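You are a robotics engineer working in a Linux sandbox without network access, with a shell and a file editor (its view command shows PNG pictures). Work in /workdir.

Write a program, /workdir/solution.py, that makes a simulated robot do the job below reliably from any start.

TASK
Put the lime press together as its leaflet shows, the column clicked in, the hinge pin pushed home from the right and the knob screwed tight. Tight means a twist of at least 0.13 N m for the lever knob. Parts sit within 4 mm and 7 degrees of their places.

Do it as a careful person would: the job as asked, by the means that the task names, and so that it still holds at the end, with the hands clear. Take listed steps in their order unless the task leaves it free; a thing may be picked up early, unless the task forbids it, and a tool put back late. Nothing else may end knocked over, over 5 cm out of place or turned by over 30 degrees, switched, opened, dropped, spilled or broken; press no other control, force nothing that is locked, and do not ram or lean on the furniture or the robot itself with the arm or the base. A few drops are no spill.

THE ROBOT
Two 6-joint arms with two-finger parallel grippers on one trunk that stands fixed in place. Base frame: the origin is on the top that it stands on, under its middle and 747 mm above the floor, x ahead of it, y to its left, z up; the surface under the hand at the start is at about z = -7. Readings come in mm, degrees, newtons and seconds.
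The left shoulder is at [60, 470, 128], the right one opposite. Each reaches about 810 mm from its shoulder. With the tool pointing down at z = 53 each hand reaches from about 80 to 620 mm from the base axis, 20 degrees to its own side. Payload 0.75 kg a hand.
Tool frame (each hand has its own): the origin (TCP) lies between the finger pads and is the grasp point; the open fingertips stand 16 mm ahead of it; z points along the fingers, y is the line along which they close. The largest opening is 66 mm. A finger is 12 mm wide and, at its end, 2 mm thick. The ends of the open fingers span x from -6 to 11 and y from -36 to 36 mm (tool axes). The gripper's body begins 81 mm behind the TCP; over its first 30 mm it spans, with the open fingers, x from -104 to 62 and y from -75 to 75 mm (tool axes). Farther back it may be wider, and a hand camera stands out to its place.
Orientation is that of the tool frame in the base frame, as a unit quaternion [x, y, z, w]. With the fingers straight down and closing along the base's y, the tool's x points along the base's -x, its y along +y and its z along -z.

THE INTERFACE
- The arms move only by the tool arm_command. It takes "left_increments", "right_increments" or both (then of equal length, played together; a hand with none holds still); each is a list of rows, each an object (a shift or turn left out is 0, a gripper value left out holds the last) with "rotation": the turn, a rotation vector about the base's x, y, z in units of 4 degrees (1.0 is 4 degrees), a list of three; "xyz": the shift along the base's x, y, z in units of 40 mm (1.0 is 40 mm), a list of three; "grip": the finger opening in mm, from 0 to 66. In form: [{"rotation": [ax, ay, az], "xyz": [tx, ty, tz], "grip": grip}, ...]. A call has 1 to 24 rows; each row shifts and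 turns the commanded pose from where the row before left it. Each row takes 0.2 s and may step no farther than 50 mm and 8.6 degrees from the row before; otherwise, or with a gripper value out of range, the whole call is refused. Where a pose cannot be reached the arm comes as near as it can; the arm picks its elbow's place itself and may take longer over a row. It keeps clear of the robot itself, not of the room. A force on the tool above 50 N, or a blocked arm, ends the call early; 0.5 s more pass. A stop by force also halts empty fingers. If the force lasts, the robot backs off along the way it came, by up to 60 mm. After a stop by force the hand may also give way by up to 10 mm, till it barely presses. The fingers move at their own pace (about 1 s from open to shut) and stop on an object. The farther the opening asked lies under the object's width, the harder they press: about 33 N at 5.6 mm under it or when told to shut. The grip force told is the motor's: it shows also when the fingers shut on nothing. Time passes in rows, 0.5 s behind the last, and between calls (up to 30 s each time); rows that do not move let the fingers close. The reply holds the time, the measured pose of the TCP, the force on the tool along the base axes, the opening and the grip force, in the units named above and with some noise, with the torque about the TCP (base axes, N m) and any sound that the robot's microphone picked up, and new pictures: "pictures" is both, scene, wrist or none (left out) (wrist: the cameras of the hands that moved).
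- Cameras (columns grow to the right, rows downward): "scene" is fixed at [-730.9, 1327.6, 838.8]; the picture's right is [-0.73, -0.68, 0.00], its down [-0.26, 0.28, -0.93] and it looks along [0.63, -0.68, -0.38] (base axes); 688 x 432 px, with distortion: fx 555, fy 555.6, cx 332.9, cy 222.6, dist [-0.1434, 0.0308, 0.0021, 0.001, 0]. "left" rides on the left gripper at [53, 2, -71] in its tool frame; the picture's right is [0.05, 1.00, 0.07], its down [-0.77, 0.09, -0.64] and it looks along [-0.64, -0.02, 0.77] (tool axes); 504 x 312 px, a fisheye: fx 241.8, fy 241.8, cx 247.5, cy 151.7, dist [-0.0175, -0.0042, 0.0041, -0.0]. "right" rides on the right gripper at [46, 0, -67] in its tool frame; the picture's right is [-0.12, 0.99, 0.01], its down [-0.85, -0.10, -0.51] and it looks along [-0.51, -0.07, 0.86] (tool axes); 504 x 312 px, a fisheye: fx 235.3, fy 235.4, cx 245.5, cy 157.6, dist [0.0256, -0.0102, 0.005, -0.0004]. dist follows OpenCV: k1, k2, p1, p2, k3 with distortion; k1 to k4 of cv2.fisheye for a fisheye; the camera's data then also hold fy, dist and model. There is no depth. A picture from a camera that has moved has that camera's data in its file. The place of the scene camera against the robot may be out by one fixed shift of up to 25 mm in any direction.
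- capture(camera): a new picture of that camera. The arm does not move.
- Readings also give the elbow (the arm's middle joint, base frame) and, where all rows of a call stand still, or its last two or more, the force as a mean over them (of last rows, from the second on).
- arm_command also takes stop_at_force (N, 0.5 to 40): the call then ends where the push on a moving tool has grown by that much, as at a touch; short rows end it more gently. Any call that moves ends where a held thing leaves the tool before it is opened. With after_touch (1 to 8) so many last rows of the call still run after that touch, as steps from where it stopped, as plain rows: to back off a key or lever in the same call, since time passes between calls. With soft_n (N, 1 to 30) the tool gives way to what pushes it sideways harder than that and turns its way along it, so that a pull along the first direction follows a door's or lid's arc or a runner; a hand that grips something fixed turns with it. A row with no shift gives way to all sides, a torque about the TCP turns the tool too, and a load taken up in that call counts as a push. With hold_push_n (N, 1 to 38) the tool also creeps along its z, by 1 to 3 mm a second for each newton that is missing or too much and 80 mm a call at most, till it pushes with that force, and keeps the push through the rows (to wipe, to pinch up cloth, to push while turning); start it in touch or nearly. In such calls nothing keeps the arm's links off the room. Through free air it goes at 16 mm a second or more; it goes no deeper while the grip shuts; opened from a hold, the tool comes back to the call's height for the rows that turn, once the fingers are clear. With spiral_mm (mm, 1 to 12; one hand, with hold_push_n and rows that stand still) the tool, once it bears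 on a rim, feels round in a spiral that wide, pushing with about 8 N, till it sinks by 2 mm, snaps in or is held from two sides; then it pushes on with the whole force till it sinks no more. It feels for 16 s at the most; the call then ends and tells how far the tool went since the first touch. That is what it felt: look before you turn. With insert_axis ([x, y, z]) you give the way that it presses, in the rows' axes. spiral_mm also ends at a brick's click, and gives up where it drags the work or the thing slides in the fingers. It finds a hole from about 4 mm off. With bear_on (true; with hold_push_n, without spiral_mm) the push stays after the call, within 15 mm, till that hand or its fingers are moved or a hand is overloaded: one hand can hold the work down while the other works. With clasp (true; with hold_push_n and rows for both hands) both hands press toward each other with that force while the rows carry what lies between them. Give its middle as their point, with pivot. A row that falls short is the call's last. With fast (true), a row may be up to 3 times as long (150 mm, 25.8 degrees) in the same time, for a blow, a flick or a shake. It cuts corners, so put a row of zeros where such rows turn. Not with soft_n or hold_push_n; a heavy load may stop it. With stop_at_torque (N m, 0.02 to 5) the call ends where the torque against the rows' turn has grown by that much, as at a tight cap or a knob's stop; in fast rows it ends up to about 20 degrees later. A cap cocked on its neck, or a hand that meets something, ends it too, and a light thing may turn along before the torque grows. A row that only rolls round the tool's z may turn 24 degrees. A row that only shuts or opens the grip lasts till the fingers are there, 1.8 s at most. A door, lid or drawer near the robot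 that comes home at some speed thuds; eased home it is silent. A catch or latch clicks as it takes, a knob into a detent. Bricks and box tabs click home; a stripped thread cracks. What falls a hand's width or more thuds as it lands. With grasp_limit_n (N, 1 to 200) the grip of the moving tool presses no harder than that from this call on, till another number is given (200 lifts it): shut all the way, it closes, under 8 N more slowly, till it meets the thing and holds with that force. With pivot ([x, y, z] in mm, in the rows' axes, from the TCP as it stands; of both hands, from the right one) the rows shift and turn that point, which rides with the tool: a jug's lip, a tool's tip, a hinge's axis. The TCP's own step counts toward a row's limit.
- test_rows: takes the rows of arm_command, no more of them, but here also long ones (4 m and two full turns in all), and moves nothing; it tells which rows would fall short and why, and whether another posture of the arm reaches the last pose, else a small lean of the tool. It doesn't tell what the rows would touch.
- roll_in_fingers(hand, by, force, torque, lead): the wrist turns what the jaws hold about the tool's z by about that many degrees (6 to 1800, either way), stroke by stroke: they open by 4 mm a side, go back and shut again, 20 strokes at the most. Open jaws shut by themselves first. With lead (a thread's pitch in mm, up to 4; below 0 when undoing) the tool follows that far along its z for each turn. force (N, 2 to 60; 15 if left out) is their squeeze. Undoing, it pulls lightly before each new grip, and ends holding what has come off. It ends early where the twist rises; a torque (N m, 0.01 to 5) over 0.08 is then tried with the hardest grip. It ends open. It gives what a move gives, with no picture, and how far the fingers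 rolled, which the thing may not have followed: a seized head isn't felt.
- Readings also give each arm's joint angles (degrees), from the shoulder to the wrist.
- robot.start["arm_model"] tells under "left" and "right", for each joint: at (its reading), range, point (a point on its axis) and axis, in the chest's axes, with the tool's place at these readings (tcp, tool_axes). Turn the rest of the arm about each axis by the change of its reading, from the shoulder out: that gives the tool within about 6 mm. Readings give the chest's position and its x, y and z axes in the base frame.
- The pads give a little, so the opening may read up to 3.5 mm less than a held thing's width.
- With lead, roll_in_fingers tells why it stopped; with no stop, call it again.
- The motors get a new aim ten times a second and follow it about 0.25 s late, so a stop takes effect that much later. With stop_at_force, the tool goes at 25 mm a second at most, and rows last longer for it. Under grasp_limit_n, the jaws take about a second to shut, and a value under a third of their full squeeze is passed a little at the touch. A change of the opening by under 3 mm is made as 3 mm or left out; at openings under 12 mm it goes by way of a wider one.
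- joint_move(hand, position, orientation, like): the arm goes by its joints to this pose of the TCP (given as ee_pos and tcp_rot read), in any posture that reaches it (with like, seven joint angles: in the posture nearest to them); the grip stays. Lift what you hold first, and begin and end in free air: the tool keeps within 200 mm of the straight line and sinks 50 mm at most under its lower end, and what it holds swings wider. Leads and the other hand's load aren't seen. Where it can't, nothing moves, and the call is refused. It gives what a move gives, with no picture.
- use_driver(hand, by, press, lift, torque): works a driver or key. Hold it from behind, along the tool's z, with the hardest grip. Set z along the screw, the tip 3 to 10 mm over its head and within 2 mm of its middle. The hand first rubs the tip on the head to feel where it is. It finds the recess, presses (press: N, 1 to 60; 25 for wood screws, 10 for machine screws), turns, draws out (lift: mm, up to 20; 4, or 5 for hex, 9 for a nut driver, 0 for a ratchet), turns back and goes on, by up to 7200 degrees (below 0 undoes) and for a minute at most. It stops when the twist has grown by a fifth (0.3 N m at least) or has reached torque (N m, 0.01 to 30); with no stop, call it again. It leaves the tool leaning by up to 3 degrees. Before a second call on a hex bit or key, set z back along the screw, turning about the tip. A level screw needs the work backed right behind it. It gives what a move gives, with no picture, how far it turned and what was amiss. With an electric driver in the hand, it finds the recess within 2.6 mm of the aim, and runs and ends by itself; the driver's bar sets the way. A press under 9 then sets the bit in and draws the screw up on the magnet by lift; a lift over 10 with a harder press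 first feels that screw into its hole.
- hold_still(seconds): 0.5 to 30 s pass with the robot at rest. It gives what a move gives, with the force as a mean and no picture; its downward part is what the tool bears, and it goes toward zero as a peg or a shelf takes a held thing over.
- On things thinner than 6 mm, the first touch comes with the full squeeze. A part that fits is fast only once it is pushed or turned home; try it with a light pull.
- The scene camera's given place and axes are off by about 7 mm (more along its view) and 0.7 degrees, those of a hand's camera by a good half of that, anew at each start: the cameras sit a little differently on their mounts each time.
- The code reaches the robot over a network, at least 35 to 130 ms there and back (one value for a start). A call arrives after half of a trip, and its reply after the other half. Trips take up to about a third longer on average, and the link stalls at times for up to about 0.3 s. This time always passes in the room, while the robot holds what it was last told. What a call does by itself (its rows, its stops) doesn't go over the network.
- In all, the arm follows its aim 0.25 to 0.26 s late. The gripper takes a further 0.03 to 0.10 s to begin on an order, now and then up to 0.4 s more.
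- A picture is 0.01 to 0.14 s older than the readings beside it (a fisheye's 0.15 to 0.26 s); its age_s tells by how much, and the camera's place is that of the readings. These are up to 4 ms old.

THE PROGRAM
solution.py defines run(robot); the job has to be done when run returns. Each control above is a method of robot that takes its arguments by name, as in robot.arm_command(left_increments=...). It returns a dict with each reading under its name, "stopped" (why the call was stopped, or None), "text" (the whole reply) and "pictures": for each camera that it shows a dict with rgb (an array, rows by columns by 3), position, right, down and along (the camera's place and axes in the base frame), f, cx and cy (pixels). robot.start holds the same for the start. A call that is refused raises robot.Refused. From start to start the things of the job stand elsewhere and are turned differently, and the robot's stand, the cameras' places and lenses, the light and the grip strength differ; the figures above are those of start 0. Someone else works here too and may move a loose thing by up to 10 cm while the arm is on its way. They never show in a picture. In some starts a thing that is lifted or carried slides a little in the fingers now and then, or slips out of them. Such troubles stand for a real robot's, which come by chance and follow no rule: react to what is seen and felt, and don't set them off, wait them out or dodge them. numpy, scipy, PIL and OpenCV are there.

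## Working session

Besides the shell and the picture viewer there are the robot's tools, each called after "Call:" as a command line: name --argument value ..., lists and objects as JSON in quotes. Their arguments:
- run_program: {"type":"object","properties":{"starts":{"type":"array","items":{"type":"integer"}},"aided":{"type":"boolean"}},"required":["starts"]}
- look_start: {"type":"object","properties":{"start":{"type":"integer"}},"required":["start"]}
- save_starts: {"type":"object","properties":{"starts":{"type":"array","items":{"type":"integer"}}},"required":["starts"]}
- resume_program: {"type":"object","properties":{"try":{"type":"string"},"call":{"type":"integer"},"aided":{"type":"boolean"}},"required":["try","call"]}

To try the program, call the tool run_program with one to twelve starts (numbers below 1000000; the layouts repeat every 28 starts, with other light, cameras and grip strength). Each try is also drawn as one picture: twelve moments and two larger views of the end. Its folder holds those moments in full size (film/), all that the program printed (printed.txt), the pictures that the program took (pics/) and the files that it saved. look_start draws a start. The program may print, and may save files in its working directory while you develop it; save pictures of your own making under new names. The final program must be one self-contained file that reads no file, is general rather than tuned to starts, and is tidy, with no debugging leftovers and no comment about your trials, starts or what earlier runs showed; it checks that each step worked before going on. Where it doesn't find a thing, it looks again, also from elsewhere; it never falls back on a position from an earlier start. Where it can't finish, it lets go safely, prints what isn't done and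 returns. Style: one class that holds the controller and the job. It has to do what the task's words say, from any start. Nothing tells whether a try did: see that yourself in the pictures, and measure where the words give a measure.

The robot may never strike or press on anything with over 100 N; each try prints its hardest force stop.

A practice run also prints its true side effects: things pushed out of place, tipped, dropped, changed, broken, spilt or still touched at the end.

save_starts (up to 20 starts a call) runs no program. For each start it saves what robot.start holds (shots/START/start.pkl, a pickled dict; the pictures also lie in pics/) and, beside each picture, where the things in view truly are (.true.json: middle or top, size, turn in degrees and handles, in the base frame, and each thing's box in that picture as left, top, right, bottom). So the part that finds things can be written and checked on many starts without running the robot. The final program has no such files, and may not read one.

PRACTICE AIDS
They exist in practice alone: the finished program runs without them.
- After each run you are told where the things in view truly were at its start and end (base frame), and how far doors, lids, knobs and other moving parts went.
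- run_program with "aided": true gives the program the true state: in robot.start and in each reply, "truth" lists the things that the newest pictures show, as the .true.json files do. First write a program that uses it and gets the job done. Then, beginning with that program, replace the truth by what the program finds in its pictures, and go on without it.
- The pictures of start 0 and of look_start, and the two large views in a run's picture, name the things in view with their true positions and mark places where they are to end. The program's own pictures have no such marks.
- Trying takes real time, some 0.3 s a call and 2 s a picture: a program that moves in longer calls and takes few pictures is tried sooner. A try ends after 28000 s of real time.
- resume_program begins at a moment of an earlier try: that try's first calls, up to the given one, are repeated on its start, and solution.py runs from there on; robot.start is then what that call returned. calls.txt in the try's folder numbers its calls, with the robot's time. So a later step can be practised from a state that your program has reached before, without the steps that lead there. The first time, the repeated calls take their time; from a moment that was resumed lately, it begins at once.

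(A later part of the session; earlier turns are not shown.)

```bash
cd /workdir && ls && wc -l src/*.py && cat src/q_job.py
```

```text
dev
pics
runs
shots
solution.py
src
src_040
src_041
src_059
start0
   206 src/a_geometry.py
   139 src/b_solids.py
   192 src/c_parts.py
   133 src/d_fit.py
   138 src/e_calibrate.py
   151 src/f_search.py
   165 src/g_paths.py
    91 src/h_grips.py
   193 src/m_control.py
   133 src/n_seeing.py
   173 src/o_planning.py
   554 src/p_handling.py
   172 src/q_job.py
  2440 total

    # ------------------------------------------------------------ the job

    def shift_part(self, name, move):
        if not move:
            raise RuntimeError(f"no hand can move the {name}")
        self.take(name, move)
        self.put_down(name, move.goal)

    def fetch(self, name):
        """Takes a part with a grip that suits its seat, if need be by way of another place or the other hand."""
        base, body = self.things["base"].pose, self.things[name]
        limit = self.fitting_cost(name, base, None) + DETOUR[name] + 1
        for _ in range(3):
            cloud = self.obstacles(without=[name])
            ways = self.ways(name, body.pose, cloud)
            move = self.best_move(name, ways, self.seat(name), cloud, True)
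            aside = None if move and (move.cost < limit or self.in_line(name)) else self.move_aside(name, base)
            if move and not (aside and aside.cost + aside.onward + DETOUR[name] < move.cost):
                self.take(name, move)
                body.spin = move.spin
                return
            if aside:
                self.shift_part(name, aside)
            elif self.turn_over(name, ways):
                return
        raise RuntimeError(f"no grip brings the {name} to its seat")

    def turn_over(self, name, ways):
        """Passes a part from hand to hand.  Returns whether it is then ready for its seat; else it is stood upright."""
        plan = self.best_pass(name, ways[:16])
        if plan:
            self.take(name, plan.giver)
            plan = self.best_pass(name, [self.way_held(name)])
        if not plan:
            raise RuntimeError(f"no hand can turn the {name} over")
        self.pass_on(name, plan)
        if plan.onward:
            self.things[name].spin = inverse(self.seat(name)) @ plan.onward.start
        else:
            self.set_down(name)
        return bool(plan.onward)

    def explore(self):
        """Finds all the parts, with another survey from other places while one is missing."""
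        for swing in (0, 6, -6):
            views = self.survey(swing)
            self.calibrate_on(views)
            self.find_surroundings(views)
            self.find_small_parts(views, [name for name in SEATS if name not in self.things])
            missing = [name for name in ("base", "rack", *SEATS) if name not in self.things]
            if not missing:
                return
        raise RuntimeError("can't find the " + ", the ".join(missing))

    def persist(self, name, step, *arguments):
        """Does a step with a part.  After a mishap it takes stock and tries again."""
        for attempt in range(ATTEMPTS):
            try:
                if attempt:
                    self.take_stock(name)
                return step(*arguments)
            except RuntimeError as trouble:
                if attempt == ATTEMPTS - 1:
                    raise
                print(f"Trying again, as {trouble}.")

    def take_stock(self, name):
        """Gets the hands clear, and finds out where the press and this part are."""
        if self.things[name].hand:
            self.set_down(name)
        for hand in HANDS:
            self.travel(hand, raised(hand, self.joints(hand), 60))
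            self.travel(hand, PARKED[hand], OPEN)
        moved = not self.confirm(self.press_views(HANDS), "press", ON_TABLE)
        if moved:
            self.find_again("base")
            for part in self.done:
                self.things[part].pose = self.things["base"].pose @ self.in_press(part)
        if name != "base":
            views = self.in_line(name) and self.close_views(name)
            if not (views and self.find_guide(name, views) and self.find_on_guide(name, views, BEYOND_DOUBT)):
                self.find_again(name)
        if moved and name == "column":
            self.place_base()

    def set_down(self, name):
        """Lets a held part go where it stays by itself; else draws it off the press and stands it on the table."""
        if name == "base" or self.threaded(name):
            self.let_go(self.things[name].hand)
            return
        if self.in_line(name):
            self.withdraw(name, self.depth(name) + 22, 6)
        self.park(OTHER[self.things[name].hand])
        move = self.move_aside(name, self.things["base"].pose)
        if not move:
            raise RuntimeError(f"there is no place for the {name}")
        self.put_down(name, move.goal)

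    def place_base(self):
        """Slides the base to where both arms can work on it, after clearing its way."""
        site = self.site_for_press()
        if self.on_brink("pin"):
            site.blocking = ["pin", *(name for name in site.blocking if name != "pin")]
        for name in site.blocking:
            self.persist(name, self.clear_away, name, site.path)
        self.slide_base(site.path)

    def on_brink(self, name):
        """Whether a part lies at the rack's edge, where the least jolt may set it rolling."""
        body = self.things[name]
        place = flat(apply(body.pose, [body.shape.core]))
        return under(self.things["rack"], place, 8)[0] and not under(self.things["rack"], place, -8)[0]

    def clear_away(self, name, path):
        self.shift_part(name, self.move_aside(name, path[-1], path))

    def fit_part(self, name):
        body = self.things[name]
        if not (name == "pin" and self.threaded(name) and self.off_seat(name)[0] < 0.62 * self.depth(name)):
            self.fetch(name)
        hand = body.hand
        if not self.threaded(name):
            self.line_up(name)
            if name in LEDGES:
                self.enter(name)
        if name == "pin":
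            if hand:
                self.start_pin()
                self.back_press(OTHER[hand])
                self.drive_pin()
                self.let_go(hand)
            self.pinch_pin()
        elif name == "knob":
            self.feed(name, 0, 1.5, 3.5)
            self.screw_knob(hand)
            self.straighten_lever(hand)
            self.let_go(hand)
            self.inspect(name, hand)
        else:
            self.lower(name)
            if name == "column":
                self.click_column()
            self.let_go(hand)
            if name != "column":
                self.inspect(name, hand)
        self.done.append(name)
        self.adopt("press", self.things["base"].pose)

    def build(self):
        try:
            self.explore()
            self.persist("base", self.place_base)
            for name in SEATS:
                self.persist(name, self.fit_part, name)
            print("The lime press is put together.")
        except (RuntimeError, self.robot.Refused) as trouble:
            print(f"Giving up, as {trouble}.  Not fitted:", ", ".join(name for name in SEATS if name not in self.done))
        self.clear_hands()

    def clear_hands(self):
        for hand in HANDS:
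            try:
                for name in [name for name, body in self.things.items() if body.hand == hand]:
                    self.set_down(name)
                self.park(hand)
            except (RuntimeError, self.robot.Refused) as trouble:
                print(f"The {hand} hand isn't clear, as {trouble}.")


def run(robot):
    PressBuilder(robot).build()
```

```bash
cd /workdir && cat src/p_handling.py
```

```text
    # ------------------------------------------------------------ measuring from close by

    def hands(self):
        return [body_of(hand_shape(round(self.opening(hand))), self.tool(hand)) for hand in HANDS]

    def measure(self, views, spreads, blurs):
        """Fits the named things to the views, as the first view's hand sees them, and returns the fitted copies.

        The name "press" stands for all that has been put together so far, but for what has play in the hinge.
        """
        bodies, named = [], list(spreads)
        for name, spread in spreads.items():
            known = self.things["base" if name == "press" else name]
            shape, pose, about = known.shape, known.pose, None
            if name == "press":
                rigid = [part for part in self.done if part not in HINGED]
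                shape, named = press_shape(tuple(rigid), self.scale), named + rigid
            elif known.hand:
                about, pinch = self.tool(known.hand) @ shift(*PAD), known.pinch.tool @ shift(*PAD)
                pose = about @ from_six(to_six(inverse(about) @ pose @ pinch) * (1, 0, 1, 0, 1, 0)) @ inverse(pinch)
            bodies.append(body_of(shape, pose, np.array(spread), about, known.hand))
        others = [body for name, body in self.things.items() if name not in named]
        self.fitted = fit(views, bodies, others + self.hands(), blurs, views[0].hand)
        return bodies

    def adopt(self, name, pose):
        if name == "press":
            move = pose @ inverse(self.things["base"].pose)
            for part in self.done:
                self.things[part].pose = move @ self.things[part].pose if part in HINGED else pose @ self.in_press(part)
        else:
            body = self.things[name]
            body.pose = pose
            if body.hand:
                body.grip = inverse(self.tool(body.hand)) @ pose

    def refit(self, views, spreads, blurs=(6, 3, 1.5)):
        found = self.measure(views, spreads, blurs)
        for name, body in zip(spreads, found):
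            self.adopt(name, body.pose)
        return found[0]

    def watch_post(self, hand, point, sight, reserved=(), distances=(40, 70, 110, 160)):
        """A posture in which the hand sees the point along about this heading, clear of the reserved clouds."""
        other, options = OTHER[hand], []
        cloud = np.concatenate([self.obstacles(hand), *(points.T for points in reserved)], axis=1)
        screens = [body for body in (self.hands()[HANDS.index(other)], self.load(other)) if body]
        screens = np.concatenate([apply(body.pose, body.shape.faces) for body in screens])
        for way, tilt, distance in itertools.product(range(0, 360, 15), (0, 15, 30, 45), distances):
            focus = TIP + distance * turn("y", -20)[:3, 2]
            q = joints_for(hand, shift(*point) @ turn("z", way) @ turn("y", -tilt) @ DOWN @ shift(*-focus), 8)
            cost = strain(q) + 8 * np.sin(np.radians(way - sight)) ** 2 + distance / 40 + abs(tilt - 35) / 15
            options.append((cost, way, q))
        for cost, way, q in sorted(options, key=lambda option: option[0]):
            if cost < np.inf and arm_room(hand, q, OPEN, cloud, self.table) > 28:
                if not hidden(screens, (forward(hand, q) @ self.mount[hand])[:3, 3], point[None] - 20 * UP)[0]:
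                    return Record(hand=hand, posture=q, sight=way)
        return Record(hand=hand, posture=PARKED[hand], sight=sight)

    def view_from(self, post):
        self.travel(post.hand, post.posture)
        return self.look(post.hand)

    def confirm(self, views, name, spread, guesses=(), least=CLEAR):
        """Fits a thing to the views, if need be from other guesses too.  Returns whether it is plainly there."""
        before = self.things["base" if name == "press" else name].pose
        best = self.refit(views, {name: spread})
        bar = best.support + 0.06
        for guess in (before, *guesses):
            if best.support < PLAINLY:
                self.adopt(name, guess)
                other = self.refit(views, {name: spread}, (12, 6, 3, 1.5))
                if other.support > bar:
                    best, bar = other, other.support
        if name == "knob" and not best.hand:
            best.pose = turned_by_hole(views, best)
        self.adopt(name, best.pose if best.support > least else before)
        return best.support > least

    def find_in_hand(self, name, views=None):
        """Measures how the held part lies in the fingers, in which it may have slid or swung."""
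        body = self.things[name]
        views, pad = views or [self.look(body.hand)], self.tool(body.hand) @ shift(*PAD)
        slips = [shift(z=7), *(turn("y", angle) for angle in (12, -12, 26, -26))]
        return self.confirm(views, name, IN_HAND, [pad @ slip @ inverse(pad) @ body.pose for slip in slips])

    def find_guide(self, name, views):
        """Measures what a part is fitted to: the press, or the lever, which may swing aside on it."""
        if GUIDES[name][0] != "lever":
            return self.confirm(views, "press", ON_TABLE)
        return self.confirm(views, "lever", AT_REST, [self.seat("lever") @ turn("z", swing) for swing in (0, 4, -4)])

    def find_on_guide(self, name, views, least=CLEAR):
        """Looks for a part all along its way into its seat."""
        before, outs = self.things[name].pose, np.arange(0, self.depth(name), 6 + self.depth(name) / 25)
        guesses = [shift(*-out * self.way_in(name)) @ self.seat(name) for out in outs]
        if self.confirm(views, name, LOOSE, guesses, least) and self.in_line(name):
            return True
        self.adopt(name, before)
        return False

    def find_again(self, name):
        """Looks for a part round its last place and then all over the table, and makes sure of it from close by."""
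        body = self.things[name]
        last, middle = body.pose, at_height(flat(apply(body.pose, body.shape.core)), self.table)
        for swing in (None, 4, -6):
            if swing is None:
                area = flat(middle) + 250 * np.array([-1 - 1j, 1 + 1j])
                views = [self.view_from(self.watch_post(hand, middle, sight, distances=(170, 230)))
                         for hand in HANDS for sight in (30, 90, 150)]
            else:
                area, views = WORK_AREA, self.survey(swing)
            found = [*self.sightings(name, views, area), *self.sightings(name, views, area, tipped=True)]
            for other in sorted(found, key=lambda other: -other.merit - 0.1 * (other.pose[2, 2] > 0.9))[:3]:
                body.pose = other.pose
                if other.support > SURE and self.confirm(self.close_views(name), name, AT_REST, least=BEYOND_DOUBT):
                    return
            body.pose = last
        raise RuntimeError(f"the {name} is nowhere to be seen")

    def close_views(self, name):
        middle = apply(self.things[name].pose, self.shape(name).middle)
        hand = min(HANDS, key=lambda arm: norm(middle - SHOULDER[arm]))
        self.park(OTHER[hand])
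        post = self.watch_post(hand, middle, heading(middle - SHOULDER[hand]), distances=(70, 110, 160))
        return [self.view_from(post), self.view_from(self.watch_post(hand, middle, post.sight + 90))]

    def press_views(self, hands):
        middle = apply(self.things["base"].pose, press_shape(tuple(self.done), self.scale).middle)
        return [self.view_from(self.watch_post(hand, middle, sight, distances=(120, 170, 230)))
                for hand, sight in zip(hands, (135, 45))]

    # ------------------------------------------------------------ taking and leaving

    def grasp(self, name, way, spread=AT_REST):
        """Looks at a part from just above it, goes down and shuts the fingers on it."""
        hand, body = way.hand, self.things[name]
        body.pose = way.start
        self.failed_grips.append(body.pose @ way.grip.tool)
        self.travel(hand, joints_for(hand, body.pose @ way.grip.tool @ shift(z=-BACK_OFF)), OPEN)
        if not self.confirm([self.look(hand)], name, spread) or norm(step_between(way.start, body.pose)[3:]) > 30:
            raise RuntimeError(f"the {name} isn't where it was")
        tool = body.pose @ way.grip.tool
        self.set_grip(hand, way.grip.opening)
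        if self.advance(hand, tool, tool[:3, 2], step=12, patience=20) < 4:
            self.note_lead(hand)
            self.set_grip(hand, 0, grasp_limit_n=200)
        if not -4 < self.opening(hand) - way.grip.width < 2.5:
            self.let_go(hand)
            raise RuntimeError(f"the fingers have missed the {name}")
        body.hand, body.pinch, self.failed_grips = hand, way.grip, []
        self.adopt(name, body.pose)

    def take(self, name, way):
        self.park(OTHER[way.hand])
        self.grasp(name, way)
        start = self.tool(way.hand)
        if not self.in_line(name):
            self.glide(way.hand, shift(z=LIFT + 15 * (name == "column")) @ start)
        elif not self.threaded(name):
            self.withdraw(name, self.depth(name) + 22, 6)
        if not self.find_in_hand(name):
            if not self.in_line(name):
                self.advance(way.hand, start, -UP, step=10)
                self.let_go(way.hand)
            raise RuntimeError(f"the {name} hasn't come along")

    def pass_on(self, name, plan):
        """Holds a part out for the other hand, which takes it over."""
        body = self.things[name]
        giver = body.hand
        self.travel(giver, joints_for(giver, plan.pose @ inverse(body.grip)))
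        self.find_in_hand(name)
        body.hand, plan.start = None, body.pose @ plan.spin
        try:
            self.grasp(name, plan, LOOSE)
        finally:
            body.hand = body.hand or giver
        self.let_go(giver)
        self.park(giver)
        self.find_in_hand(name)

    def open_fingers(self, hand):
        self.relax(hand)
        if self.load(hand):
            self.load(hand).hand = None
        self.set_grip(hand, self.opening(hand) + 8)

    def let_go(self, hand):
        self.open_fingers(hand)
        self.glide(hand, self.tool(hand) @ shift(z=-BACK_OFF))
        self.set_grip(hand, OPEN)

    def put_down(self, name, goal):
        """Stands the held part on the table."""
        body = self.things[name]
        hand, tool = body.hand, goal @ inverse(body.grip)
        self.travel(hand, joints_for(hand, shift(z=LIFT) @ tool))
        self.find_in_hand(name)
        tool = goal @ inverse(body.grip)
        self.advance(hand, shift(z=4) @ tool, -UP, body.pose[:3, 3], 18)
        self.advance(hand, shift(z=-7) @ tool, -UP, body.pose[:3, 3], 2, 4)
        self.let_go(hand)
        if not self.confirm([self.look(hand)], name, AT_REST, [goal]):
            raise RuntimeError(f"the {name} hasn't stayed where it was put")

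    def slide_base(self, path):
        """Slides the base, which is too heavy to lift, along the path, with a new grip wherever that is needed."""
        cloud, body = self.obstacles(without=["base"]), self.things["base"]

        def distance(pose):
            return norm(step_between(body.pose, pose) * (1, 1, 0, 0, 0, 2))

        def stretch(way):
            postures = (joints_for(way.hand, pose @ way.grip.tool @ shift(z=back), 5)
                        for pose in path for back in (0, -BACK_OFF))
            return len(list(itertools.takewhile(
                lambda q: strain(q) < 4 and arm_room(way.hand, q, OPEN, cloud, self.table) > 16, postures))) // 2

        for _ in range(6):
            options = [(stretch(way), way) for way in self.ways("base", body.pose, cloud)[:24]]
            count, way = max(options, key=lambda option: option[0], default=(0, None))
            if count < 2 or distance(path[-1]) < 11:
                return
            self.park(OTHER[way.hand])
            self.grasp("base", way)
            stations = np.array([step_between(body.pose, pose) for pose in path[:count]]) * (1, 1, 0, 0, 0, 1)
            stations[:, 5], start = np.unwrap(stations[:, 5], period=360), body.pose
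            stations = np.repeat(stations, [2] * (count - 1) + [4], axis=0)
            ahead = [stepped(start, step) for step in ndimage.uniform_filter1d(stations, 4, axis=0, mode="nearest")]
            while ahead:
                self.drag(way.hand, ahead[0] @ inverse(body.grip))
                del ahead[:1 + np.argmin([distance(pose) for pose in ahead])]
            self.let_go(way.hand)
            body.pose = self.on_table(body.pose)
            self.confirm([self.look(way.hand)], "press", ON_TABLE)
            path = [body.pose, *path[min(count, len(path) - 1):]]

    def drag(self, hand, goal):
        """Pulls up to the goal in short steps, so that what sticks doesn't jump far when it comes loose."""
        way = step_between(self.tool(hand), goal) * (1, 1, 0, 0, 0, 1.7)
        for _ in range(14):
            here = self.tool(hand)
            miss = step_between(here, goal) * (1, 1, 0.5, 0.3, 0.3, 1)
            size = max(norm(miss[:3]), 1.3 * norm(miss[3:]))
            if size < 5 or miss @ unit(way) < 2:
                return
            if self.nudge(hand, stepped(here, miss * min(0.9, 6 / size))):
                break
        raise RuntimeError("the base doesn't slide")

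    # ------------------------------------------------------------ fitting parts together

    def way_in(self, name):
        return self.seat(name)[:3, 0] if name == "pin" else -self.seat(name)[:3, 2]

    def depth(self, name):
        return self.scale * GUIDES[name][1]

    def nose(self, name, pose=None):
        return apply(self.things[name].pose if pose is None else pose, self.scale * np.array(NOSES.get(name, (0, 0, 0))))

    def tool_for(self, name, out):
        """The tool's pose that holds a part this far out of its seat."""
        body = self.things[name]
        return shift(*-out * self.way_in(name)) @ self.seat(name) @ body.spin @ inverse(body.grip)

    def feed(self, name, out, step, patience, aside=(0, 0, 0), **options):
        """Feeds the held part toward its seat till it is that far out of it.  Returns how far short it ended."""
        return self.advance(self.things[name].hand, shift(*aside) @ self.tool_for(name, out), self.way_in(name),
                            self.nose(name), step, patience, **options)

    def off_seat(self, name):
        """How far a part is out of its seat along the way in, how far beside that line, and by what angle."""
        pose, seat, way = self.things[name].pose, self.seat(name), self.way_in(name)
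        miss = self.nose(name, seat) - self.nose(name)
        angle = min(norm(to_six(inverse(seat @ spin) @ pose)[3:]) for spin in symmetries(name, self.scale, 3))
        return miss @ way, norm(np.cross(miss, way)), angle

    def in_line(self, name):
        """Whether a part is on its way into its seat."""
        out, aside, _ = self.off_seat(name)
        return GUIDES[name][0] in self.done and -12 < out < self.depth(name) + 30 and aside < 15

    def threaded(self, name):
< truncated 22 characters >art is so far in or on its guide that it stays there."""
        out, aside, angle = self.off_seat(name)
        return -6 < out < (0.92 if name == "pin" else 0.7) * self.depth(name) and aside < 5 and angle < 12

    def sweep(self, name):
        """Points on the arm and its load on their way to the seat."""
        body = self.things[name]
        tools = [self.tool_for(name, out) for out in (self.depth(name), SHORT.get(name, 0))]
        postures = [joints_for(body.hand, tool) for tool in (*tools, tools[1] @ shift(z=-BACK_OFF))]
        return ([arm_cloud(body.hand, q) for q in postures if q is not None]
                + [apply(tool @ body.grip, body.shape.cloud) for tool in tools])

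    def side_post(self, name, earlier=None):
        """A post for the other hand to watch a held part meet its guide, or a second one out of the part's way."""
        mouth = self.nose(name, self.seat(name)) - min(self.depth(name), self.off_seat(name)[0]) * self.way_in(name)
        sight = earlier.sight + 90 if earlier else heading(self.things["base"].pose[:2, 0])
        return self.watch_post(OTHER[self.things[name].hand], mouth, sight, self.sweep(name)[:None if earlier else 1])

    def line_up(self, name):
        """Holds a part just before its guide."""
        hand, depth = self.things[name].hand, self.depth(name)
        self.travel(hand, joints_for(hand, self.tool_for(name, depth + 22)))
        self.find_in_hand(name)
        if not self.find_guide(name, [self.look(hand), self.view_from(self.side_post(name))]):
            raise RuntimeError(f"the {GUIDES[name][0]} isn't where it was")
        self.glide(hand, self.tool_for(name, depth + 16))
        self.feed(name, depth + 10, 4, 10)
        self.compare(name)
        self.note_lead(hand)

    def compare(self, name):
        """Measures a held part against its guide from three sides."""
        post = self.side_post(name)
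        views = [self.look(self.things[name].hand), self.view_from(post), self.view_from(self.side_post(name, post))]
        if not self.find_in_hand(name, views):
            raise RuntimeError(f"the {name} doesn't show in the fingers")
        guide = GUIDES[name][0]
        self.refit(views, {name: IN_HAND, guide if guide in HINGED else "press": ON_TABLE}, (6, 3, 2))
        self.refit(views, {name: IN_HAND, guide: IN_PLAY}, (2, 1, 0.7))

    def enter(self, name):
        """Feeds the held part past the ledges of its guide.  Where it catches, it feels round or tries anew."""
        hand, way, along = self.things[name].hand, self.way_in(name), self.things["base"].pose[:3, 0]
        guide, axes = self.things[GUIDES[name][0]], np.array([along, np.cross(way, along)])
        ledge, *close = LEDGES[name]
        past = self.depth(name) - self.scale * ledge - 2
        for attempt, peck in enumerate(PECKS):
            self.feed(name, past - 2.5, 1.5, 3.5, peck @ axes)
            if self.off_seat(name)[0] > past and attempt % 2 and name != "knob":
                self.feel_round(hand, way)
                self.compare(name)
                self.feed(name, past - 2.5, 1.5, 3.5, steer=0.2)
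            if self.off_seat(name)[0] <= past:
                felt = axes @ step_between(self.tool_for(name, 0), self.tool(hand))[:3] * close
                guide.pose = shift(*felt @ axes) @ guide.pose
                return
            self.ease_back(name)
        raise RuntimeError(f"the {name} catches on the {GUIDES[name][0]}")

    def withdraw(self, name, out, step):
        """Draws the held part straight back till it is that far out of its seat."""
        hand, back = self.things[name].hand, -self.way_in(name)
        self.relax(hand)
        goal = shift(*(out - self.off_seat(name)[0]) * back) @ self.tool(hand)
        self.advance(hand, goal, back, step=step, patience=14, steer=0.5)

    def ease_back(self, name):
        """Frees a part that has caught, measures it anew, and takes a run-up."""
        self.withdraw(name, self.off_seat(name)[0] + 6, 2.5)
        self.compare(name)
        if self.feed(name, self.off_seat(name)[0] - 2, 1.5, 10, steer=0.5) < 1:
            self.note_lead(self.things[name].hand)

    def lower(self, name):
        """Takes the held part down its guide till it bears on its seat.  Where it jams, it is eased back first."""
        steer = 0.2 if self.depth(name) > 27 else 1.0
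        for step in (6, 3, 3, 2):
            self.feed(name, 14, step, 9, steer=steer)
            self.feed(name, -4, 2, 4, steer=steer)
            if self.off_seat(name)[0] < 2.5 + SHORT.get(name, 0):
                return
            self.ease_back(name)
        if not self.threaded(name):
            raise RuntimeError(f"the {name} jams on the {GUIDES[name][0]}")

    def inspect(self, name, hand):
        """Makes sure that a part that the hand has left sits in its seat."""
        left, middle = self.things[name].pose, apply(self.seat(name), self.shape(name).core)
        post = self.watch_post(OTHER[hand], middle, heading(self.things["base"].pose[:2, 1]), distances=(70, 110, 160))
        views = [self.look(hand), self.view_from(post)]
        self.find_guide(name, views)
        self.adopt(name, self.seat(name))
        if not self.confirm(views, name, IN_SEAT, [left, shift(z=7) @ self.seat(name)]):
            raise RuntimeError(f"the {name} doesn't show in its place")
        out, aside, angle = self.off_seat(name)
        if abs(out) > 3.5 or aside > 3.5 or angle > 5:
            raise RuntimeError(f"the {name} is off its seat")

    # ------------------------------------------------------------ the column, the pin and the knob

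    def click_column(self):
        """Presses the column straight down, harder and harder, till it snaps in."""
        hand = self.things["column"].hand
        start = self.tool(hand)
        for _ in range(20):
            here = self.tool(hand)
            if self.clicked or self.reply[hand + "_force"][2] > 44:
                break
            upright = stepped(here, step_between(here, start) * (0.5, 0.5, 0, 0.6, 0.6, 0.6))
            if self.nudge(hand, upright, press=self.pressing(hand, -2.5 * UP, self.nose("column"))):
                break
        self.wait(1)
        if not self.clicked:
            raise RuntimeError("the column doesn't click in")

    def start_pin(self):
        """Brings the pin's tip into the lever's hole, under the eyes of both cameras."""
        hand, depth, post = self.things["pin"].hand, self.depth("pin"), self.side_post("pin")
        for _ in range(5):
            for out, step in ((depth + 3, 2), (depth - 4, 1.5)):
                self.feed("pin", out, step, 6)
                views = [self.look(hand), self.view_from(post)]
                self.refit(views, {"press": ON_TABLE, "lever": AT_REST, "pin": IN_HAND}, (4, 2, 1))
            out, aside, _ = self.off_seat("pin")
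            if out < depth - 1.8 and aside < 2.5:
                return
            self.withdraw("pin", depth + 7, 2.5)
        raise RuntimeError("the pin doesn't find its hole")

    def back_press(self, hand):
        """Sets the shut fingers against the head's collar across from the pin, where they leave the lever free."""
        way, options = self.way_in("pin"), []
        cloud = np.concatenate([self.obstacles(hand, ["head", "column", "pin"]), self.sweep("pin")[1].T], axis=1)
        spot = self.things["head"].pose @ shift(*self.scale * np.array([0, -14.75, 22]))
        for side, tilt, roll in itertools.product(range(15, 166, 25), (45, 60, 72, 82), range(0, 360, 45)):
            slant = turn("z", side) @ turn("y", -tilt) @ DOWN @ turn("z", roll)
            tool = spot @ slant @ shift(*-TIP)
            q = joints_for(hand, tool, 8)
            if slant[1, 2] > 0.45 and strain(q) < 12:
                squeeze = max(12 - arm_room(hand, q, 0, cloud, self.table), 0) / 2
                options.append((strain(q) + squeeze ** 2 - 3 * slant[1, 2] - slant[2, 0], tool))
        if not options:
            raise RuntimeError("no hand can back the press")
        tool = min(options, key=lambda option: option[0])[1]
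        self.set_grip(hand, 0)
        self.travel(hand, joints_for(hand, shift(*18 * way) @ tool))
        self.advance(hand, shift(*2 * way) @ tool, -way, step=4, patience=10)
        self.note_lead(hand)

    def drive_pin(self):
        """Twists the tight pin half way through the hinge under a push, which the other hand answers.

        The lever follows the pin, so the pin is also what holds the lever's hole in line with the column's.
        """
        hand, way, nose = self.things["pin"].hand, self.way_in("pin"), shift(*self.nose("pin"))
        other, needed, depths = OTHER[hand], self.off_seat("pin")[0] - 0.5 * self.depth("pin"), [0.0, 0.0]
        in_line = shift(*step_between(self.seat("pin"), self.things["base"].pose @ self.in_press("pin"))[:3])
        starts = {arm: self.tool(arm) for arm in HANDS}

        def went(arm):
            return (apply(self.tool(arm), PAD) - apply(starts[arm], PAD)) @ way

        def lag(arm):
            return norm(forward(arm, self.aim[arm])[:3, 3] - self.reply[arm + "_ee_pos"])

        for count, angle in enumerate((0, 5, 10, 5, 0, -5, -10, -5) * 20):
            twisted = in_line @ nose @ from_six(np.r_[0, 0, 0, angle * way]) @ inverse(nose) @ starts[hand]
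            ahead = went(hand) + depths[-1] - depths[-2] - in_line[:3, 3] @ way
            stopped = self.nudge(hand, shift(*ahead * way) @ twisted)
            for arm, force in ((other, -0.7), (hand, 0.8)) if count < 10 and max(map(lag, HANDS)) < 45 else ():
                harder = self.pressing(arm, force * way, apply(self.tool(arm), PAD))
                stopped = stopped or self.command(arm, [self.aim[arm] + harder])
            depths.append(went(hand) - went(other))
            stalled = count > 40 and depths[-1] - depths[-33] < 0.7
            if stopped or stalled or abs(went(other)) > 12 or depths[-1] > needed:
                break
        for share in (1 / 5, 1 / 4, 1 / 3, 1 / 2, 1):
            for arm in HANDS:
                at_ease = read_joints(self.reply, arm) + self.lead[arm]
                self.command(arm, [self.aim[arm] + share * (at_ease - self.aim[arm])])
        self.glide(other, shift(*25 * way) @ self.tool(other))

    def pinch_pin(self):
        """Squeezes the pin home between two fingertips, which stay above the hole that it comes out of."""
        lever, head, rise = self.things["lever"], self.scale * PIN_HEAD, self.scale * 5.8
        home = head + 2 * self.scale * CHEEK_Y
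        for _ in range(5):
            grips = [shift(z=self.scale * HINGE_Z) @ turn("y", tilt) @ turn("z", side) @ DOWN @ shift(*-TIP - rise * UP)
                     for tilt in range(-45, 46, 15) for side in (0, 180)]
            tools = [lever.pose @ shift(y=(head + self.off_seat("pin")[0]) / 2) @ grip for grip in grips]
            cloud = self.obstacles(without=["pin"])
            (_, index), hand = min(((easiest(hand, tools, UP, OPEN, cloud, self.table), hand) for hand in HANDS),
                                   key=lambda option: option[0][0])
            if index is None:
                break
            self.park(OTHER[hand])
            self.travel(hand, joints_for(hand, tools[index] @ shift(z=-25)), OPEN)
            views = [self.look(hand)]
            self.refit(views, {"lever": ON_TABLE})
            if not self.find_on_guide("pin", views) or home + self.off_seat("pin")[0] > OPEN - 4:
                raise RuntimeError("the pin hasn't gone in")
            tool = lever.pose @ shift(y=(head + self.off_seat("pin")[0]) / 2 - 1) @ grips[index]
            self.advance(hand, tool, tool[:3, 2], step=5)
            self.set_grip(hand, 0, grasp_limit_n=200)
            self.wait(3)
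            excess = self.opening(hand) - home
            self.let_go(hand)
            if excess > -1.5:
                self.adopt("pin", self.seat("pin") @ shift(-excess))
            if abs(excess) < 1.5:
                return
            rise += 1.5 * np.sign(excess)
        raise RuntimeError("the pin isn't home")

    def roll(self, hand, angle, pace):
        """Rolls the wrist to this angle, and returns the twist that the fingers then give."""
        aim = self.aim[hand]
        self.command(hand, list(np.linspace(aim, np.r_[aim[:5], angle], int(2 + abs(angle - aim[5]) / pace))[1:]))
        return -self.tool(hand)[:3, 2] @ self.reply[hand + "_torque"]

    def stroke(self, hand, angles, squeeze, enough):
        """Takes the knob anew and turns it through the wrist's angles.  Returns the twists, up to one that is enough."""
        knob, twists = self.things["knob"], []
        self.set_grip(hand, knob.pinch.width + 16)
        self.roll(hand, angles[0], 23)
        for _ in range(2):
            self.refit([self.look(hand)], {"knob": (3, 3, 1.5, 0.1, 0.1, 0.1)})
            here = self.tool(hand)
            goal = knob.pose @ turn("z", heading(-here[:3, 0] @ knob.pose[:3, :3])) @ knob.pinch.tool
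            if norm(step_between(here, goal)[:3]) < 2:
                break
            self.nudge(hand, goal)
        self.set_grip(hand, 0, grasp_limit_n=squeeze)
        self.nudge(hand, shift(z=-1) @ self.tool(hand))
        for angle in angles[1:]:
            twists.append(self.roll(hand, angle, 11))
            if twists[-1] > enough:
                break
        self.roll(hand, self.aim[hand][5] - max(twists[-1], 0) / JOINT_STIFFNESS[5], 11)
        return twists

    def screw_knob(self, hand):
        """Runs the knob down with a grip so light that it slips before the press turns, and tightens it."""
        self.park(OTHER[hand])
        self.set_grip(hand, 0, grasp_limit_n=10)
        self.roll(hand, 165, 11)
        self.open_fingers(hand)
        self.adopt("knob", shift(z=self.off_seat("knob")[0]) @ self.seat("knob"))
        squeeze = 20
        for count in range(14):
            if self.stroke(hand, np.linspace(-165, 165, 7), 10, 0.1)[-1] > 0.1 or count > 8:
                twists = self.stroke(hand, np.arange(0, 25, 2), squeeze, 3 * TIGHT)
                if max(twists) > 3 * TIGHT or sorted(twists)[-3] > 1.8 * TIGHT:
                    return
                squeeze += 5
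        raise RuntimeError("the knob doesn't get tight")

    def straighten_lever(self, hand):
        """Takes the lever, which the twist has swung aside, back to the middle of its play by the knob."""
        self.set_grip(hand, 0, grasp_limit_n=8)
        for _ in range(3):
            views = self.press_views([OTHER[hand]] * 2)
            if self.confirm(views, "press", ON_TABLE) and self.find_guide("knob", views):
                across = self.things["base"].pose[:3, 1]
                back = -self.scale * STUD_X * (self.things["lever"].pose[:3, 0] @ across) * across
                if norm(back) < 2.5:
                    return
                self.advance(hand, shift(*back) @ self.tool(hand), unit(back), step=2, patience=12)
                self.note_lead(hand)
```

```bash
cd /workdir && cat src/n_seeing.py src/o_planning.py
```

```text
    # ------------------------------------------------------------ finding things

    def look(self, hand):
        """A view from the hand's camera, taken with the arm at rest."""
        self.wait(0.5)
        picture = self.robot.capture(camera=hand)["pictures"][hand]
        return prepare(Record(hand=hand, joints=read_joints(self.reply, hand), opening=self.opening(hand),
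                              mount=self.mount[hand], lens=lens_of(picture), rgb=picture["rgb"]), self.errors)

    def survey(self, swing=0.0):
        """Views of the whole table; with a swing of the arms they are taken from other places."""
        views = []
        for hand in HANDS:
            self.travel(hand, PARKED[hand], OPEN)
        for hand in HANDS:
            for posture in [*(np.array(SURVEY[hand]) + swing * np.eye(6)[0]), PARKED[hand]]:
                if arm_room(hand, posture, OPEN, self.obstacles(hand), self.table) > 20:
                    self.travel(hand, posture)
                    views.append(self.look(hand))
        return views

    def shape(self, name):
        return part_shape(name, 1.0 if name == "leaflet" else self.scale)

    def on_table(self, pose):
        return shift(*pose[:2, 3], self.table) @ turn("z", heading(pose[:2, 0]))

    def free_places(self, name, area, step):
        """Places in the area that no other thing takes up, with the levels that a part would lie on there."""
        places = lattice(*area, step).ravel()
        spots = [at_height(places, self.table)]
        for other, height in (("rack", RACK_TOP), ("base", PLATE_TOP)):
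            if other in self.things and other != name:
                spots.append(at_height(places[under(self.things[other], places, 4)], self.table + self.scale * height))
        spots, taken = np.concatenate(spots), KDTree(np.r_[self.clutter[:0 if name == "pin" else None], fixture_cloud()])
        spots = spots[taken.query(spots + 12 * UP, distance_upper_bound=16)[0] > 15]
        for other, body in self.things.items():
            for corners in body.shape.cells.corners if other != name else ():
                local = apply(inverse(body.pose), spots + 6 * UP)
                spots = spots[((local < corners.min(axis=0)) | (local > corners.max(axis=0))).any(axis=1)]
        return flat(spots), spots[:, 2]

    def rated(self, name, views, found):
        """Bodies fitted to the poses that a search found, the likeliest first."""
        others, bodies = [body for other, body in self.things.items() if other != name], []
        for score, pose in found:
            tipped = pose[2, 2] < 0.98
            lean = 7 if tipped or name in ("pin", "lever", "funnel") else 1
            body = body_of(self.shape(name), pose, np.array([5, 5, 1.5 + lean / 2, lean, lean, 6 + 6 * tipped]))
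            fit(views, [body], others, (4, 2, 1) if tipped else (2, 1) if name in SEATS else (6, 3, 1.5))
            if name == "knob":
                body.pose = turned_by_hole(views, body)
            body.merit = body.support + min(score, 0.7)
            bodies.append(body)
        return sorted(bodies, key=lambda body: -body.merit)

    def sightings(self, name, views, area=WORK_AREA, tipped=False):
        """Where in the area a part may stand upright, or lie in any other way."""
        shape, rests, found = self.shape(name), resting_poses(name, self.scale), []
        bare = blanked(views, [body for other, body in self.things.items() if other == "leaflet"])
        for rest in rests[1:] if tipped else rests[:1]:
            step = 8 if name == "base" else 5 if tipped and name not in TONES else 4
            places, levels = self.free_places(name, area, step)
            if name in TONES:
                core = at_height(places, levels + apply(rest, shape.core)[2])
                likely = tone_share(views, core, TONES[name]) > (0.55 if TONES[name] == GREEN else 0.4)
                places, levels = places[likely], levels[likely]
            if name == "column" and not tipped:
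                levels[:] = self.table + self.scale * RACK_TOP
            if name == "funnel" and not tipped and "rack" in self.things:
                seat = apply(self.things["rack"].pose, self.scale * FUNNEL_IN_RACK)
                places, levels = np.r_[places, flat(seat)], np.r_[levels, seat[2]]
            upright = abs(rest[2, 2]) > 0.98
            yaws = ([0] if upright and name in ROUND else [0, 45, 90, 135] if upright and name == "column"
                    else np.arange(0, 360, 4 if shape.radius > 60 else 10 if name == "pin" else 20))
            if len(places):
                found += search(bare, shape, rest, TONES.get(name, BRIGHT), places, levels, yaws, step)
        return self.rated(name, views, sorted(found, key=lambda item: -item[0])[:10])

    def keep(self, name, bodies):
        if bodies and bodies[0].support > CLEAR:
            self.things[name] = bodies[0]

    def calibrate_on(self, views):
        """Finds the arms' errors, the table's height and the size of the press, and with them its green parts."""
        fingers = [finger_sight([view for view in views if view.hand == hand]) for hand in HANDS]
        errors = calibrate(np.zeros(24), [], [], fingers, blurs=(12, 8, 4, 2, 1))[0]
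        links = link_views([prepare(view, errors) for view in views])
        self.errors = calibrate(errors, views, links, fingers, blurs=(20, 8, 3, 1.2, 0.7))[0]
        self.table, self.scale, self.things = -4.0, 1.0, {}
        for names, blurs in ((("base",), (5, 2.5, 1.2)), (("holder", "head"), (2, 1, 0.7))):
            for name in names:
                for body in self.sightings(name, views)[:1]:
                    if name == "base" or (body.support > SURE and abs(body.pose[2, 3] - self.table) < 5):
                        self.things[name], body.pose = body, self.on_table(body.pose)
            self.errors, rise, growth = calibrate(self.errors, views, links, fingers, [*self.things.values()], blurs)
            self.table, self.scale = self.table + rise, self.scale * growth
            for name, body in self.things.items():
                body.shape = self.shape(name)

    def find_surroundings(self, views):
        """Finds the leaflet, the rack with the column, and all coloured things that are no part of the job."""
        places = lattice(*WORK_AREA, 14).ravel()
        for name, tone, yaws in (("leaflet", BRIGHT, np.arange(-30, 31, 3)), ("rack", WOOD, np.arange(0, 360, 6))):
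            found = search(views, self.shape(name), np.eye(4), tone, places, np.full(len(places), self.table), yaws, 14)
            self.keep(name, self.rated(name, views, found))
        if "rack" in self.things:
            seat = self.things["rack"].pose @ shift(*self.scale * COLUMN_IN_RACK)
            self.keep("column", self.rated("column", views, [(0.5, seat), (0.5, seat @ turn("z", 90))]))
        self.keep("lever", self.sightings("lever", views))
        places = lattice(WORK_AREA[0], WORK_AREA[1] + 200j, 6)
        vivid = tone_share(blanked(views, self.things.values()), at_height(places.ravel(), self.table + 30), VIVID)
        vivid = ndimage.binary_fill_holes(vivid.reshape(places.shape) > 0.6)
        for body in self.things.values():
            vivid &= ~under(body, places, 15)
        places = places[ndimage.binary_dilation(ndimage.binary_opening(vivid), iterations=1)]
        self.clutter = np.concatenate([at_height(places, self.table + z) for z in (15, 35, 57)])

    def find_small_parts(self, views, names):
        """Gives these parts the places that suit them best together; one that stands nowhere may lie tipped."""

        def worth(choice):
            cores = [apply(body.pose, body.shape.core) for body in choice if body]
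            apart = all(norm(a - b) > 20 for a, b in itertools.combinations(cores, 2))
            return apart * sum(body.merit for body in choice if body)

        for tipped in (False, True):
            missing = [name for name in names if name not in self.things]
            options = [[body for body in self.sightings(name, views, tipped=tipped) if body.support > SURE] + [None]
                       for name in missing]
            best = max(itertools.product(*options), key=worth)
            self.things.update({name: body for name, body in zip(missing, best) if body})

    # ------------------------------------------------------------ planning

    def in_press(self, name):
        return in_press(name, self.scale)

    def seat(self, name):
        """Where a part belongs, going by the part that guides it."""
        guide = GUIDES[name][0]
        return self.things[guide].pose @ inverse(self.in_press(guide)) @ self.in_press(name)

    def reach(self, hand, name, pose, grip, cloud, seated=False, limit=np.inf):
        """The cost of taking or leaving a part at a pose with a grip, and the part's turn that suits this best."""
        way = -pose[:3, 0] if seated and name == "pin" else UP
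        if seated and name == "pin" and way[1] * np.sign(SHOULDER[hand][1]) < -0.15:
            return np.inf, None  # The arm that backs the press would have to cross this one.
        short = SHORT.get(name, 0) * seated
        lift = self.scale * GUIDES[name][1] + 22 - short if seated else LIFT + 15 * (name == "column")
        poses = [pose @ spin for spin in symmetries(name, self.scale)]
        for failed in () if seated else self.failed_grips:
            poses = [pose for pose in poses if np.abs((pose @ grip.tool - failed) / (0.3, 0.3, 0.3, 25)).max() > 1]
        tools = [shift(*short * way) @ pose @ grip.tool for pose in poses]
        opening = min(grip.width + 6, OPEN) if seated else grip.opening
        cost, index = easiest(hand, tools, lift * way, opening, cloud, self.table, limit, name == "head")
        return cost, None if index is None else poses[index]

    def ways(self, name, pose, cloud, seated=False):
        """The hands and grips that can take a part from a pose or leave it there, the easiest first."""
        ways = []
        for hand, grip in itertools.product(HANDS, grips_for(name, self.scale)):
            if not seated or grip.cost < SHIFT_ONLY:
                cost, turned = self.reach(hand, name, pose, grip, cloud, seated)
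                if turned is not None:
                    ways.append(Record(hand=hand, grip=grip, start=turned, cost=cost + grip.cost))
        return sorted(ways, key=lambda way: way.cost)

    def way_held(self, name):
        body = self.things[name]
        return Record(hand=body.hand, grip=Record(**{**vars(body.pinch), "tool": inverse(body.grip)}), cost=0)

    def best_move(self, name, ways, goal, cloud, seated=False, limit=np.inf):
        """The best of the ways to take a part that also bring it to the goal, or None."""
        best = None
        for way in ways:
            if way.cost < limit and (not seated or way.grip.cost < SHIFT_ONLY):
                cost, turned = self.reach(way.hand, name, goal, way.grip, cloud, seated, limit - way.cost)
                if turned is not None:
                    limit = way.cost + cost
                    best = Record(**{**vars(way), "cost": limit, "spin": inverse(goal) @ turned, "goal": turned})
        return best

    def press_before(self, name, base):
        """Points on the press, as far as it is built before this part, and on what stays round it."""
        earlier = ["base", *SEATS][:list(SEATS).index(name) + 1]
        clouds = [apply(base @ self.in_press(other), self.shape(other).cloud).T for other in earlier]
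        return np.concatenate([self.obstacles(without=["base", *SEATS]), *clouds], axis=1)

    def site_for_press(self):
        """A path for the base to where both arms can work on the press, and the parts that lie in its way."""
        loose = [name for name in SEATS if name != "column"]
        fixed = self.obstacles(without=["base", *loose]).T
        clouds = [apply(self.things[name].pose, self.shape(name).cloud) for name in loose]
        routes = slides(self.things["base"], [fixed[fixed[:, 2] < self.table + 100], *clouds])
        ways = {name: self.ways(name, self.things[name].pose, self.after(name)) for name in SEATS}
        effort = routes.steps / 6 + 2 * (routes.steps > 0) + 999 * (routes.met & 1)
        effort += sum(DETOUR[name] * (routes.met >> bit & 1) for bit, name in enumerate(loose, 1))
        effort += (np.maximum(210 - np.abs(routes.origins), 0) / 30) ** 2
        stretch = 0
        for hand, ahead, easy in (("left", BOWL_X, 560), ("left", 0, 540), ("right", 0, 490), ("right", STUD_X, 430)):
            reach = np.abs(routes.origins + ahead * routes.turns - flat(SHOULDER[hand]))
            stretch += (np.maximum(reach - easy, 0) / 40) ** 2
        sites = []
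        for node in np.argsort(effort + stretch)[:4000]:
            if len(sites) < 36 and effort[node] < 99 and all(
                    np.hypot(abs(routes.origins[node] - routes.origins[site.node]) / 55,
                             abs(routes.turns[node] - routes.turns[site.node]) / 0.33) > 1 for site in sites):
                site = Record(node=node, path=[], cost=effort[node],
                              blocking=[name for bit, name in enumerate(loose, 1) if routes.met[node] >> bit & 1])
                while node >= 0:
                    site.path.insert(0, shift(*at_height(routes.origins[node], self.table))
                                     @ turn("z", np.angle(routes.turns[node], deg=True)))
                    node = routes.before[node]
                self.rate_site(site, ways, min((other.cost for other in sites), default=np.inf))
                sites.append(site)
        return min(sites, key=lambda site: site.cost)

    def after(self, name):
        """Points on what still lies about when it is this part's turn."""
        return self.obstacles(without=["base", *SEATS][:list(SEATS).index(name) + 2])

    def rate_site(self, site, ways, limit):
        """Adds the cost of fitting the parts at a site, and notes those that the press would hem in."""
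        base = site.path[-1]
        for name in SEATS:
            if site.cost < limit:
                site.cost += self.fitting_cost(name, base, None if name in site.blocking else ways[name])
        for name in SEATS:
            if site.cost < limit and ways[name] and name not in site.blocking:
                cloud = np.concatenate([self.after(name), *(self.press_before(name, base @ turn("z", off))
                                                            for off in (-5, 5))], axis=1)
                cramped = self.ways(name, self.things[name].pose, cloud)
                if not cramped or cramped[0].cost > ways[name][0].cost + DETOUR[name]:
                    site.blocking.append(name)
                    site.cost += DETOUR[name]

    def fitting_cost(self, name, base, ways):
        """How hard it is to fit a part to a press at this pose: in one of these ways, or else by a detour."""
        seat, cloud = base @ self.in_press(name), self.press_before(name, base)
        any_way = [Record(hand=hand, grip=grip, cost=grip.cost) for grip in grips_for(name, self.scale) for hand in HANDS]
        best = self.best_move(name, any_way, seat, cloud, True)
        if not best or ways is None:
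            return best.cost if best else 100
        direct = self.best_move(name, ways, seat, cloud, True, best.cost + DETOUR[name])
        return direct.cost if direct else best.cost + DETOUR[name]

    def move_aside(self, name, base, path=()):
        """The best move that stands a part off the path, where it can be taken for a press at this pose."""
        cloud = np.concatenate([self.obstacles(without=[name]),
                                *(apply(pose, self.shape("base").cloud[::3]).T for pose in path[::-3])], axis=1)
        body = self.things[name]
        taking = [self.way_held(name)] if body.hand else self.ways(name, body.pose, self.obstacles(without=[name]))
        seating = self.ways(name, base @ self.in_press(name), self.press_before(name, base), True)
        taking, seating = ([way for hand in HANDS for way in [way for way in ways if way.hand == hand][:6]]
                           for ways in (taking, seating))
        here, best, limit = flat(self.things[name].pose[:3, 3]), None, np.inf
        for place in sorted(lattice(120 - 480j, 560 + 330j, 30).ravel(), key=lambda place: abs(place - here)):
            for yaw in range(0, 360, 360 if name in ROUND else 30) if taking and seating else ():
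                toll = abs(place - here) / 200
                if toll + min(way.cost for way in taking) + min(way.cost for way in seating) > limit - 0.5:
                    break
                goal = shift(*at_height(place, self.table)) @ turn("z", yaw) @ resting_poses(name, self.scale)[0]
                room = part_room(self.shape(name), goal, cloud)
                toll += (FAR - room) / 12
                onward = room > 18 and self.best_move(name, seating, goal, cloud, limit=limit - toll)
                move = onward and self.best_move(name, taking, goal, cloud, limit=limit - toll - onward.cost)
                if move:
                    best, limit = move, toll + onward.cost + move.cost
                    best.onward = onward.cost
        return best

    def best_pass(self, name, givers):
        """The best of these ways to hold a part out so that the other hand can take it with a better grip, or None."""
        cloud, options = self.obstacles(without=[name]), []
        seating = {(way.hand, id(way.grip)): way for way in self.ways(name, self.seat(name), cloud, True)}
        grips = [grip for grip in grips_for(name, self.scale) if grip.cost < SHIFT_ONLY]
        for giver, grip, spin in itertools.product(givers, grips, symmetries(name, self.scale, 30)):
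            onward = seating.get((OTHER[giver.hand], id(grip)))
            angle = angle_between(giver.grip.tool[:3, 2], (spin @ grip.tool)[:3, 2])
            cost = giver.cost + (onward.cost if onward else grip.cost + 12) + ((angle - 115) / 30) ** 2
            options.append(Record(cost=cost, giver=giver, hand=OTHER[giver.hand], grip=grip, spin=spin, onward=onward))
        for option in sorted(options, key=lambda option: option.cost):
            given, taken = option.giver.grip, option.spin @ option.grip.tool
            fingers = np.concatenate([apply(given.tool, hand_cloud(round(given.width) + more)) for more in (0, 8)]).T
            if all(hand_fits(taken @ shift(z=-back), opening, fingers, 3) for back, opening in (
                    (0, option.grip.width), (0, option.grip.opening), (20, option.grip.opening), (BACK_OFF, OPEN))):
                option.pose = self.meeting(name, {option.giver.hand: given.tool, option.hand: taken}, cloud)
                if option.pose is not None:
                    return option
        return None

    def meeting(self, name, tools, cloud):
        """The pose of a part that suits both arms best for holding it with these tools, or None."""
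        options = []
        for pose in meeting_poses(tools["left"], tools["right"]):
            pose = shift(*pose[:3, 3] - apply(pose, self.shape(name).middle)) @ pose
            postures = [(hand, joints_for(hand, pose @ tools[hand] @ shift(z=-back), 8))
                        for hand in HANDS for back in (0, BACK_OFF)]
            options.append((sum(strain(q, True) for _, q in postures) / 2 + pose[2, 3] / 100, pose, postures))
        for cost, pose, postures in sorted(options, key=lambda option: option[0]):
            if cost < 16 and part_room(self.shape(name), pose, cloud) > 30 and all(
                    arm_room(hand, q, OPEN, cloud, self.table) > 30 for hand, q in postures):
                return pose
        return None
```

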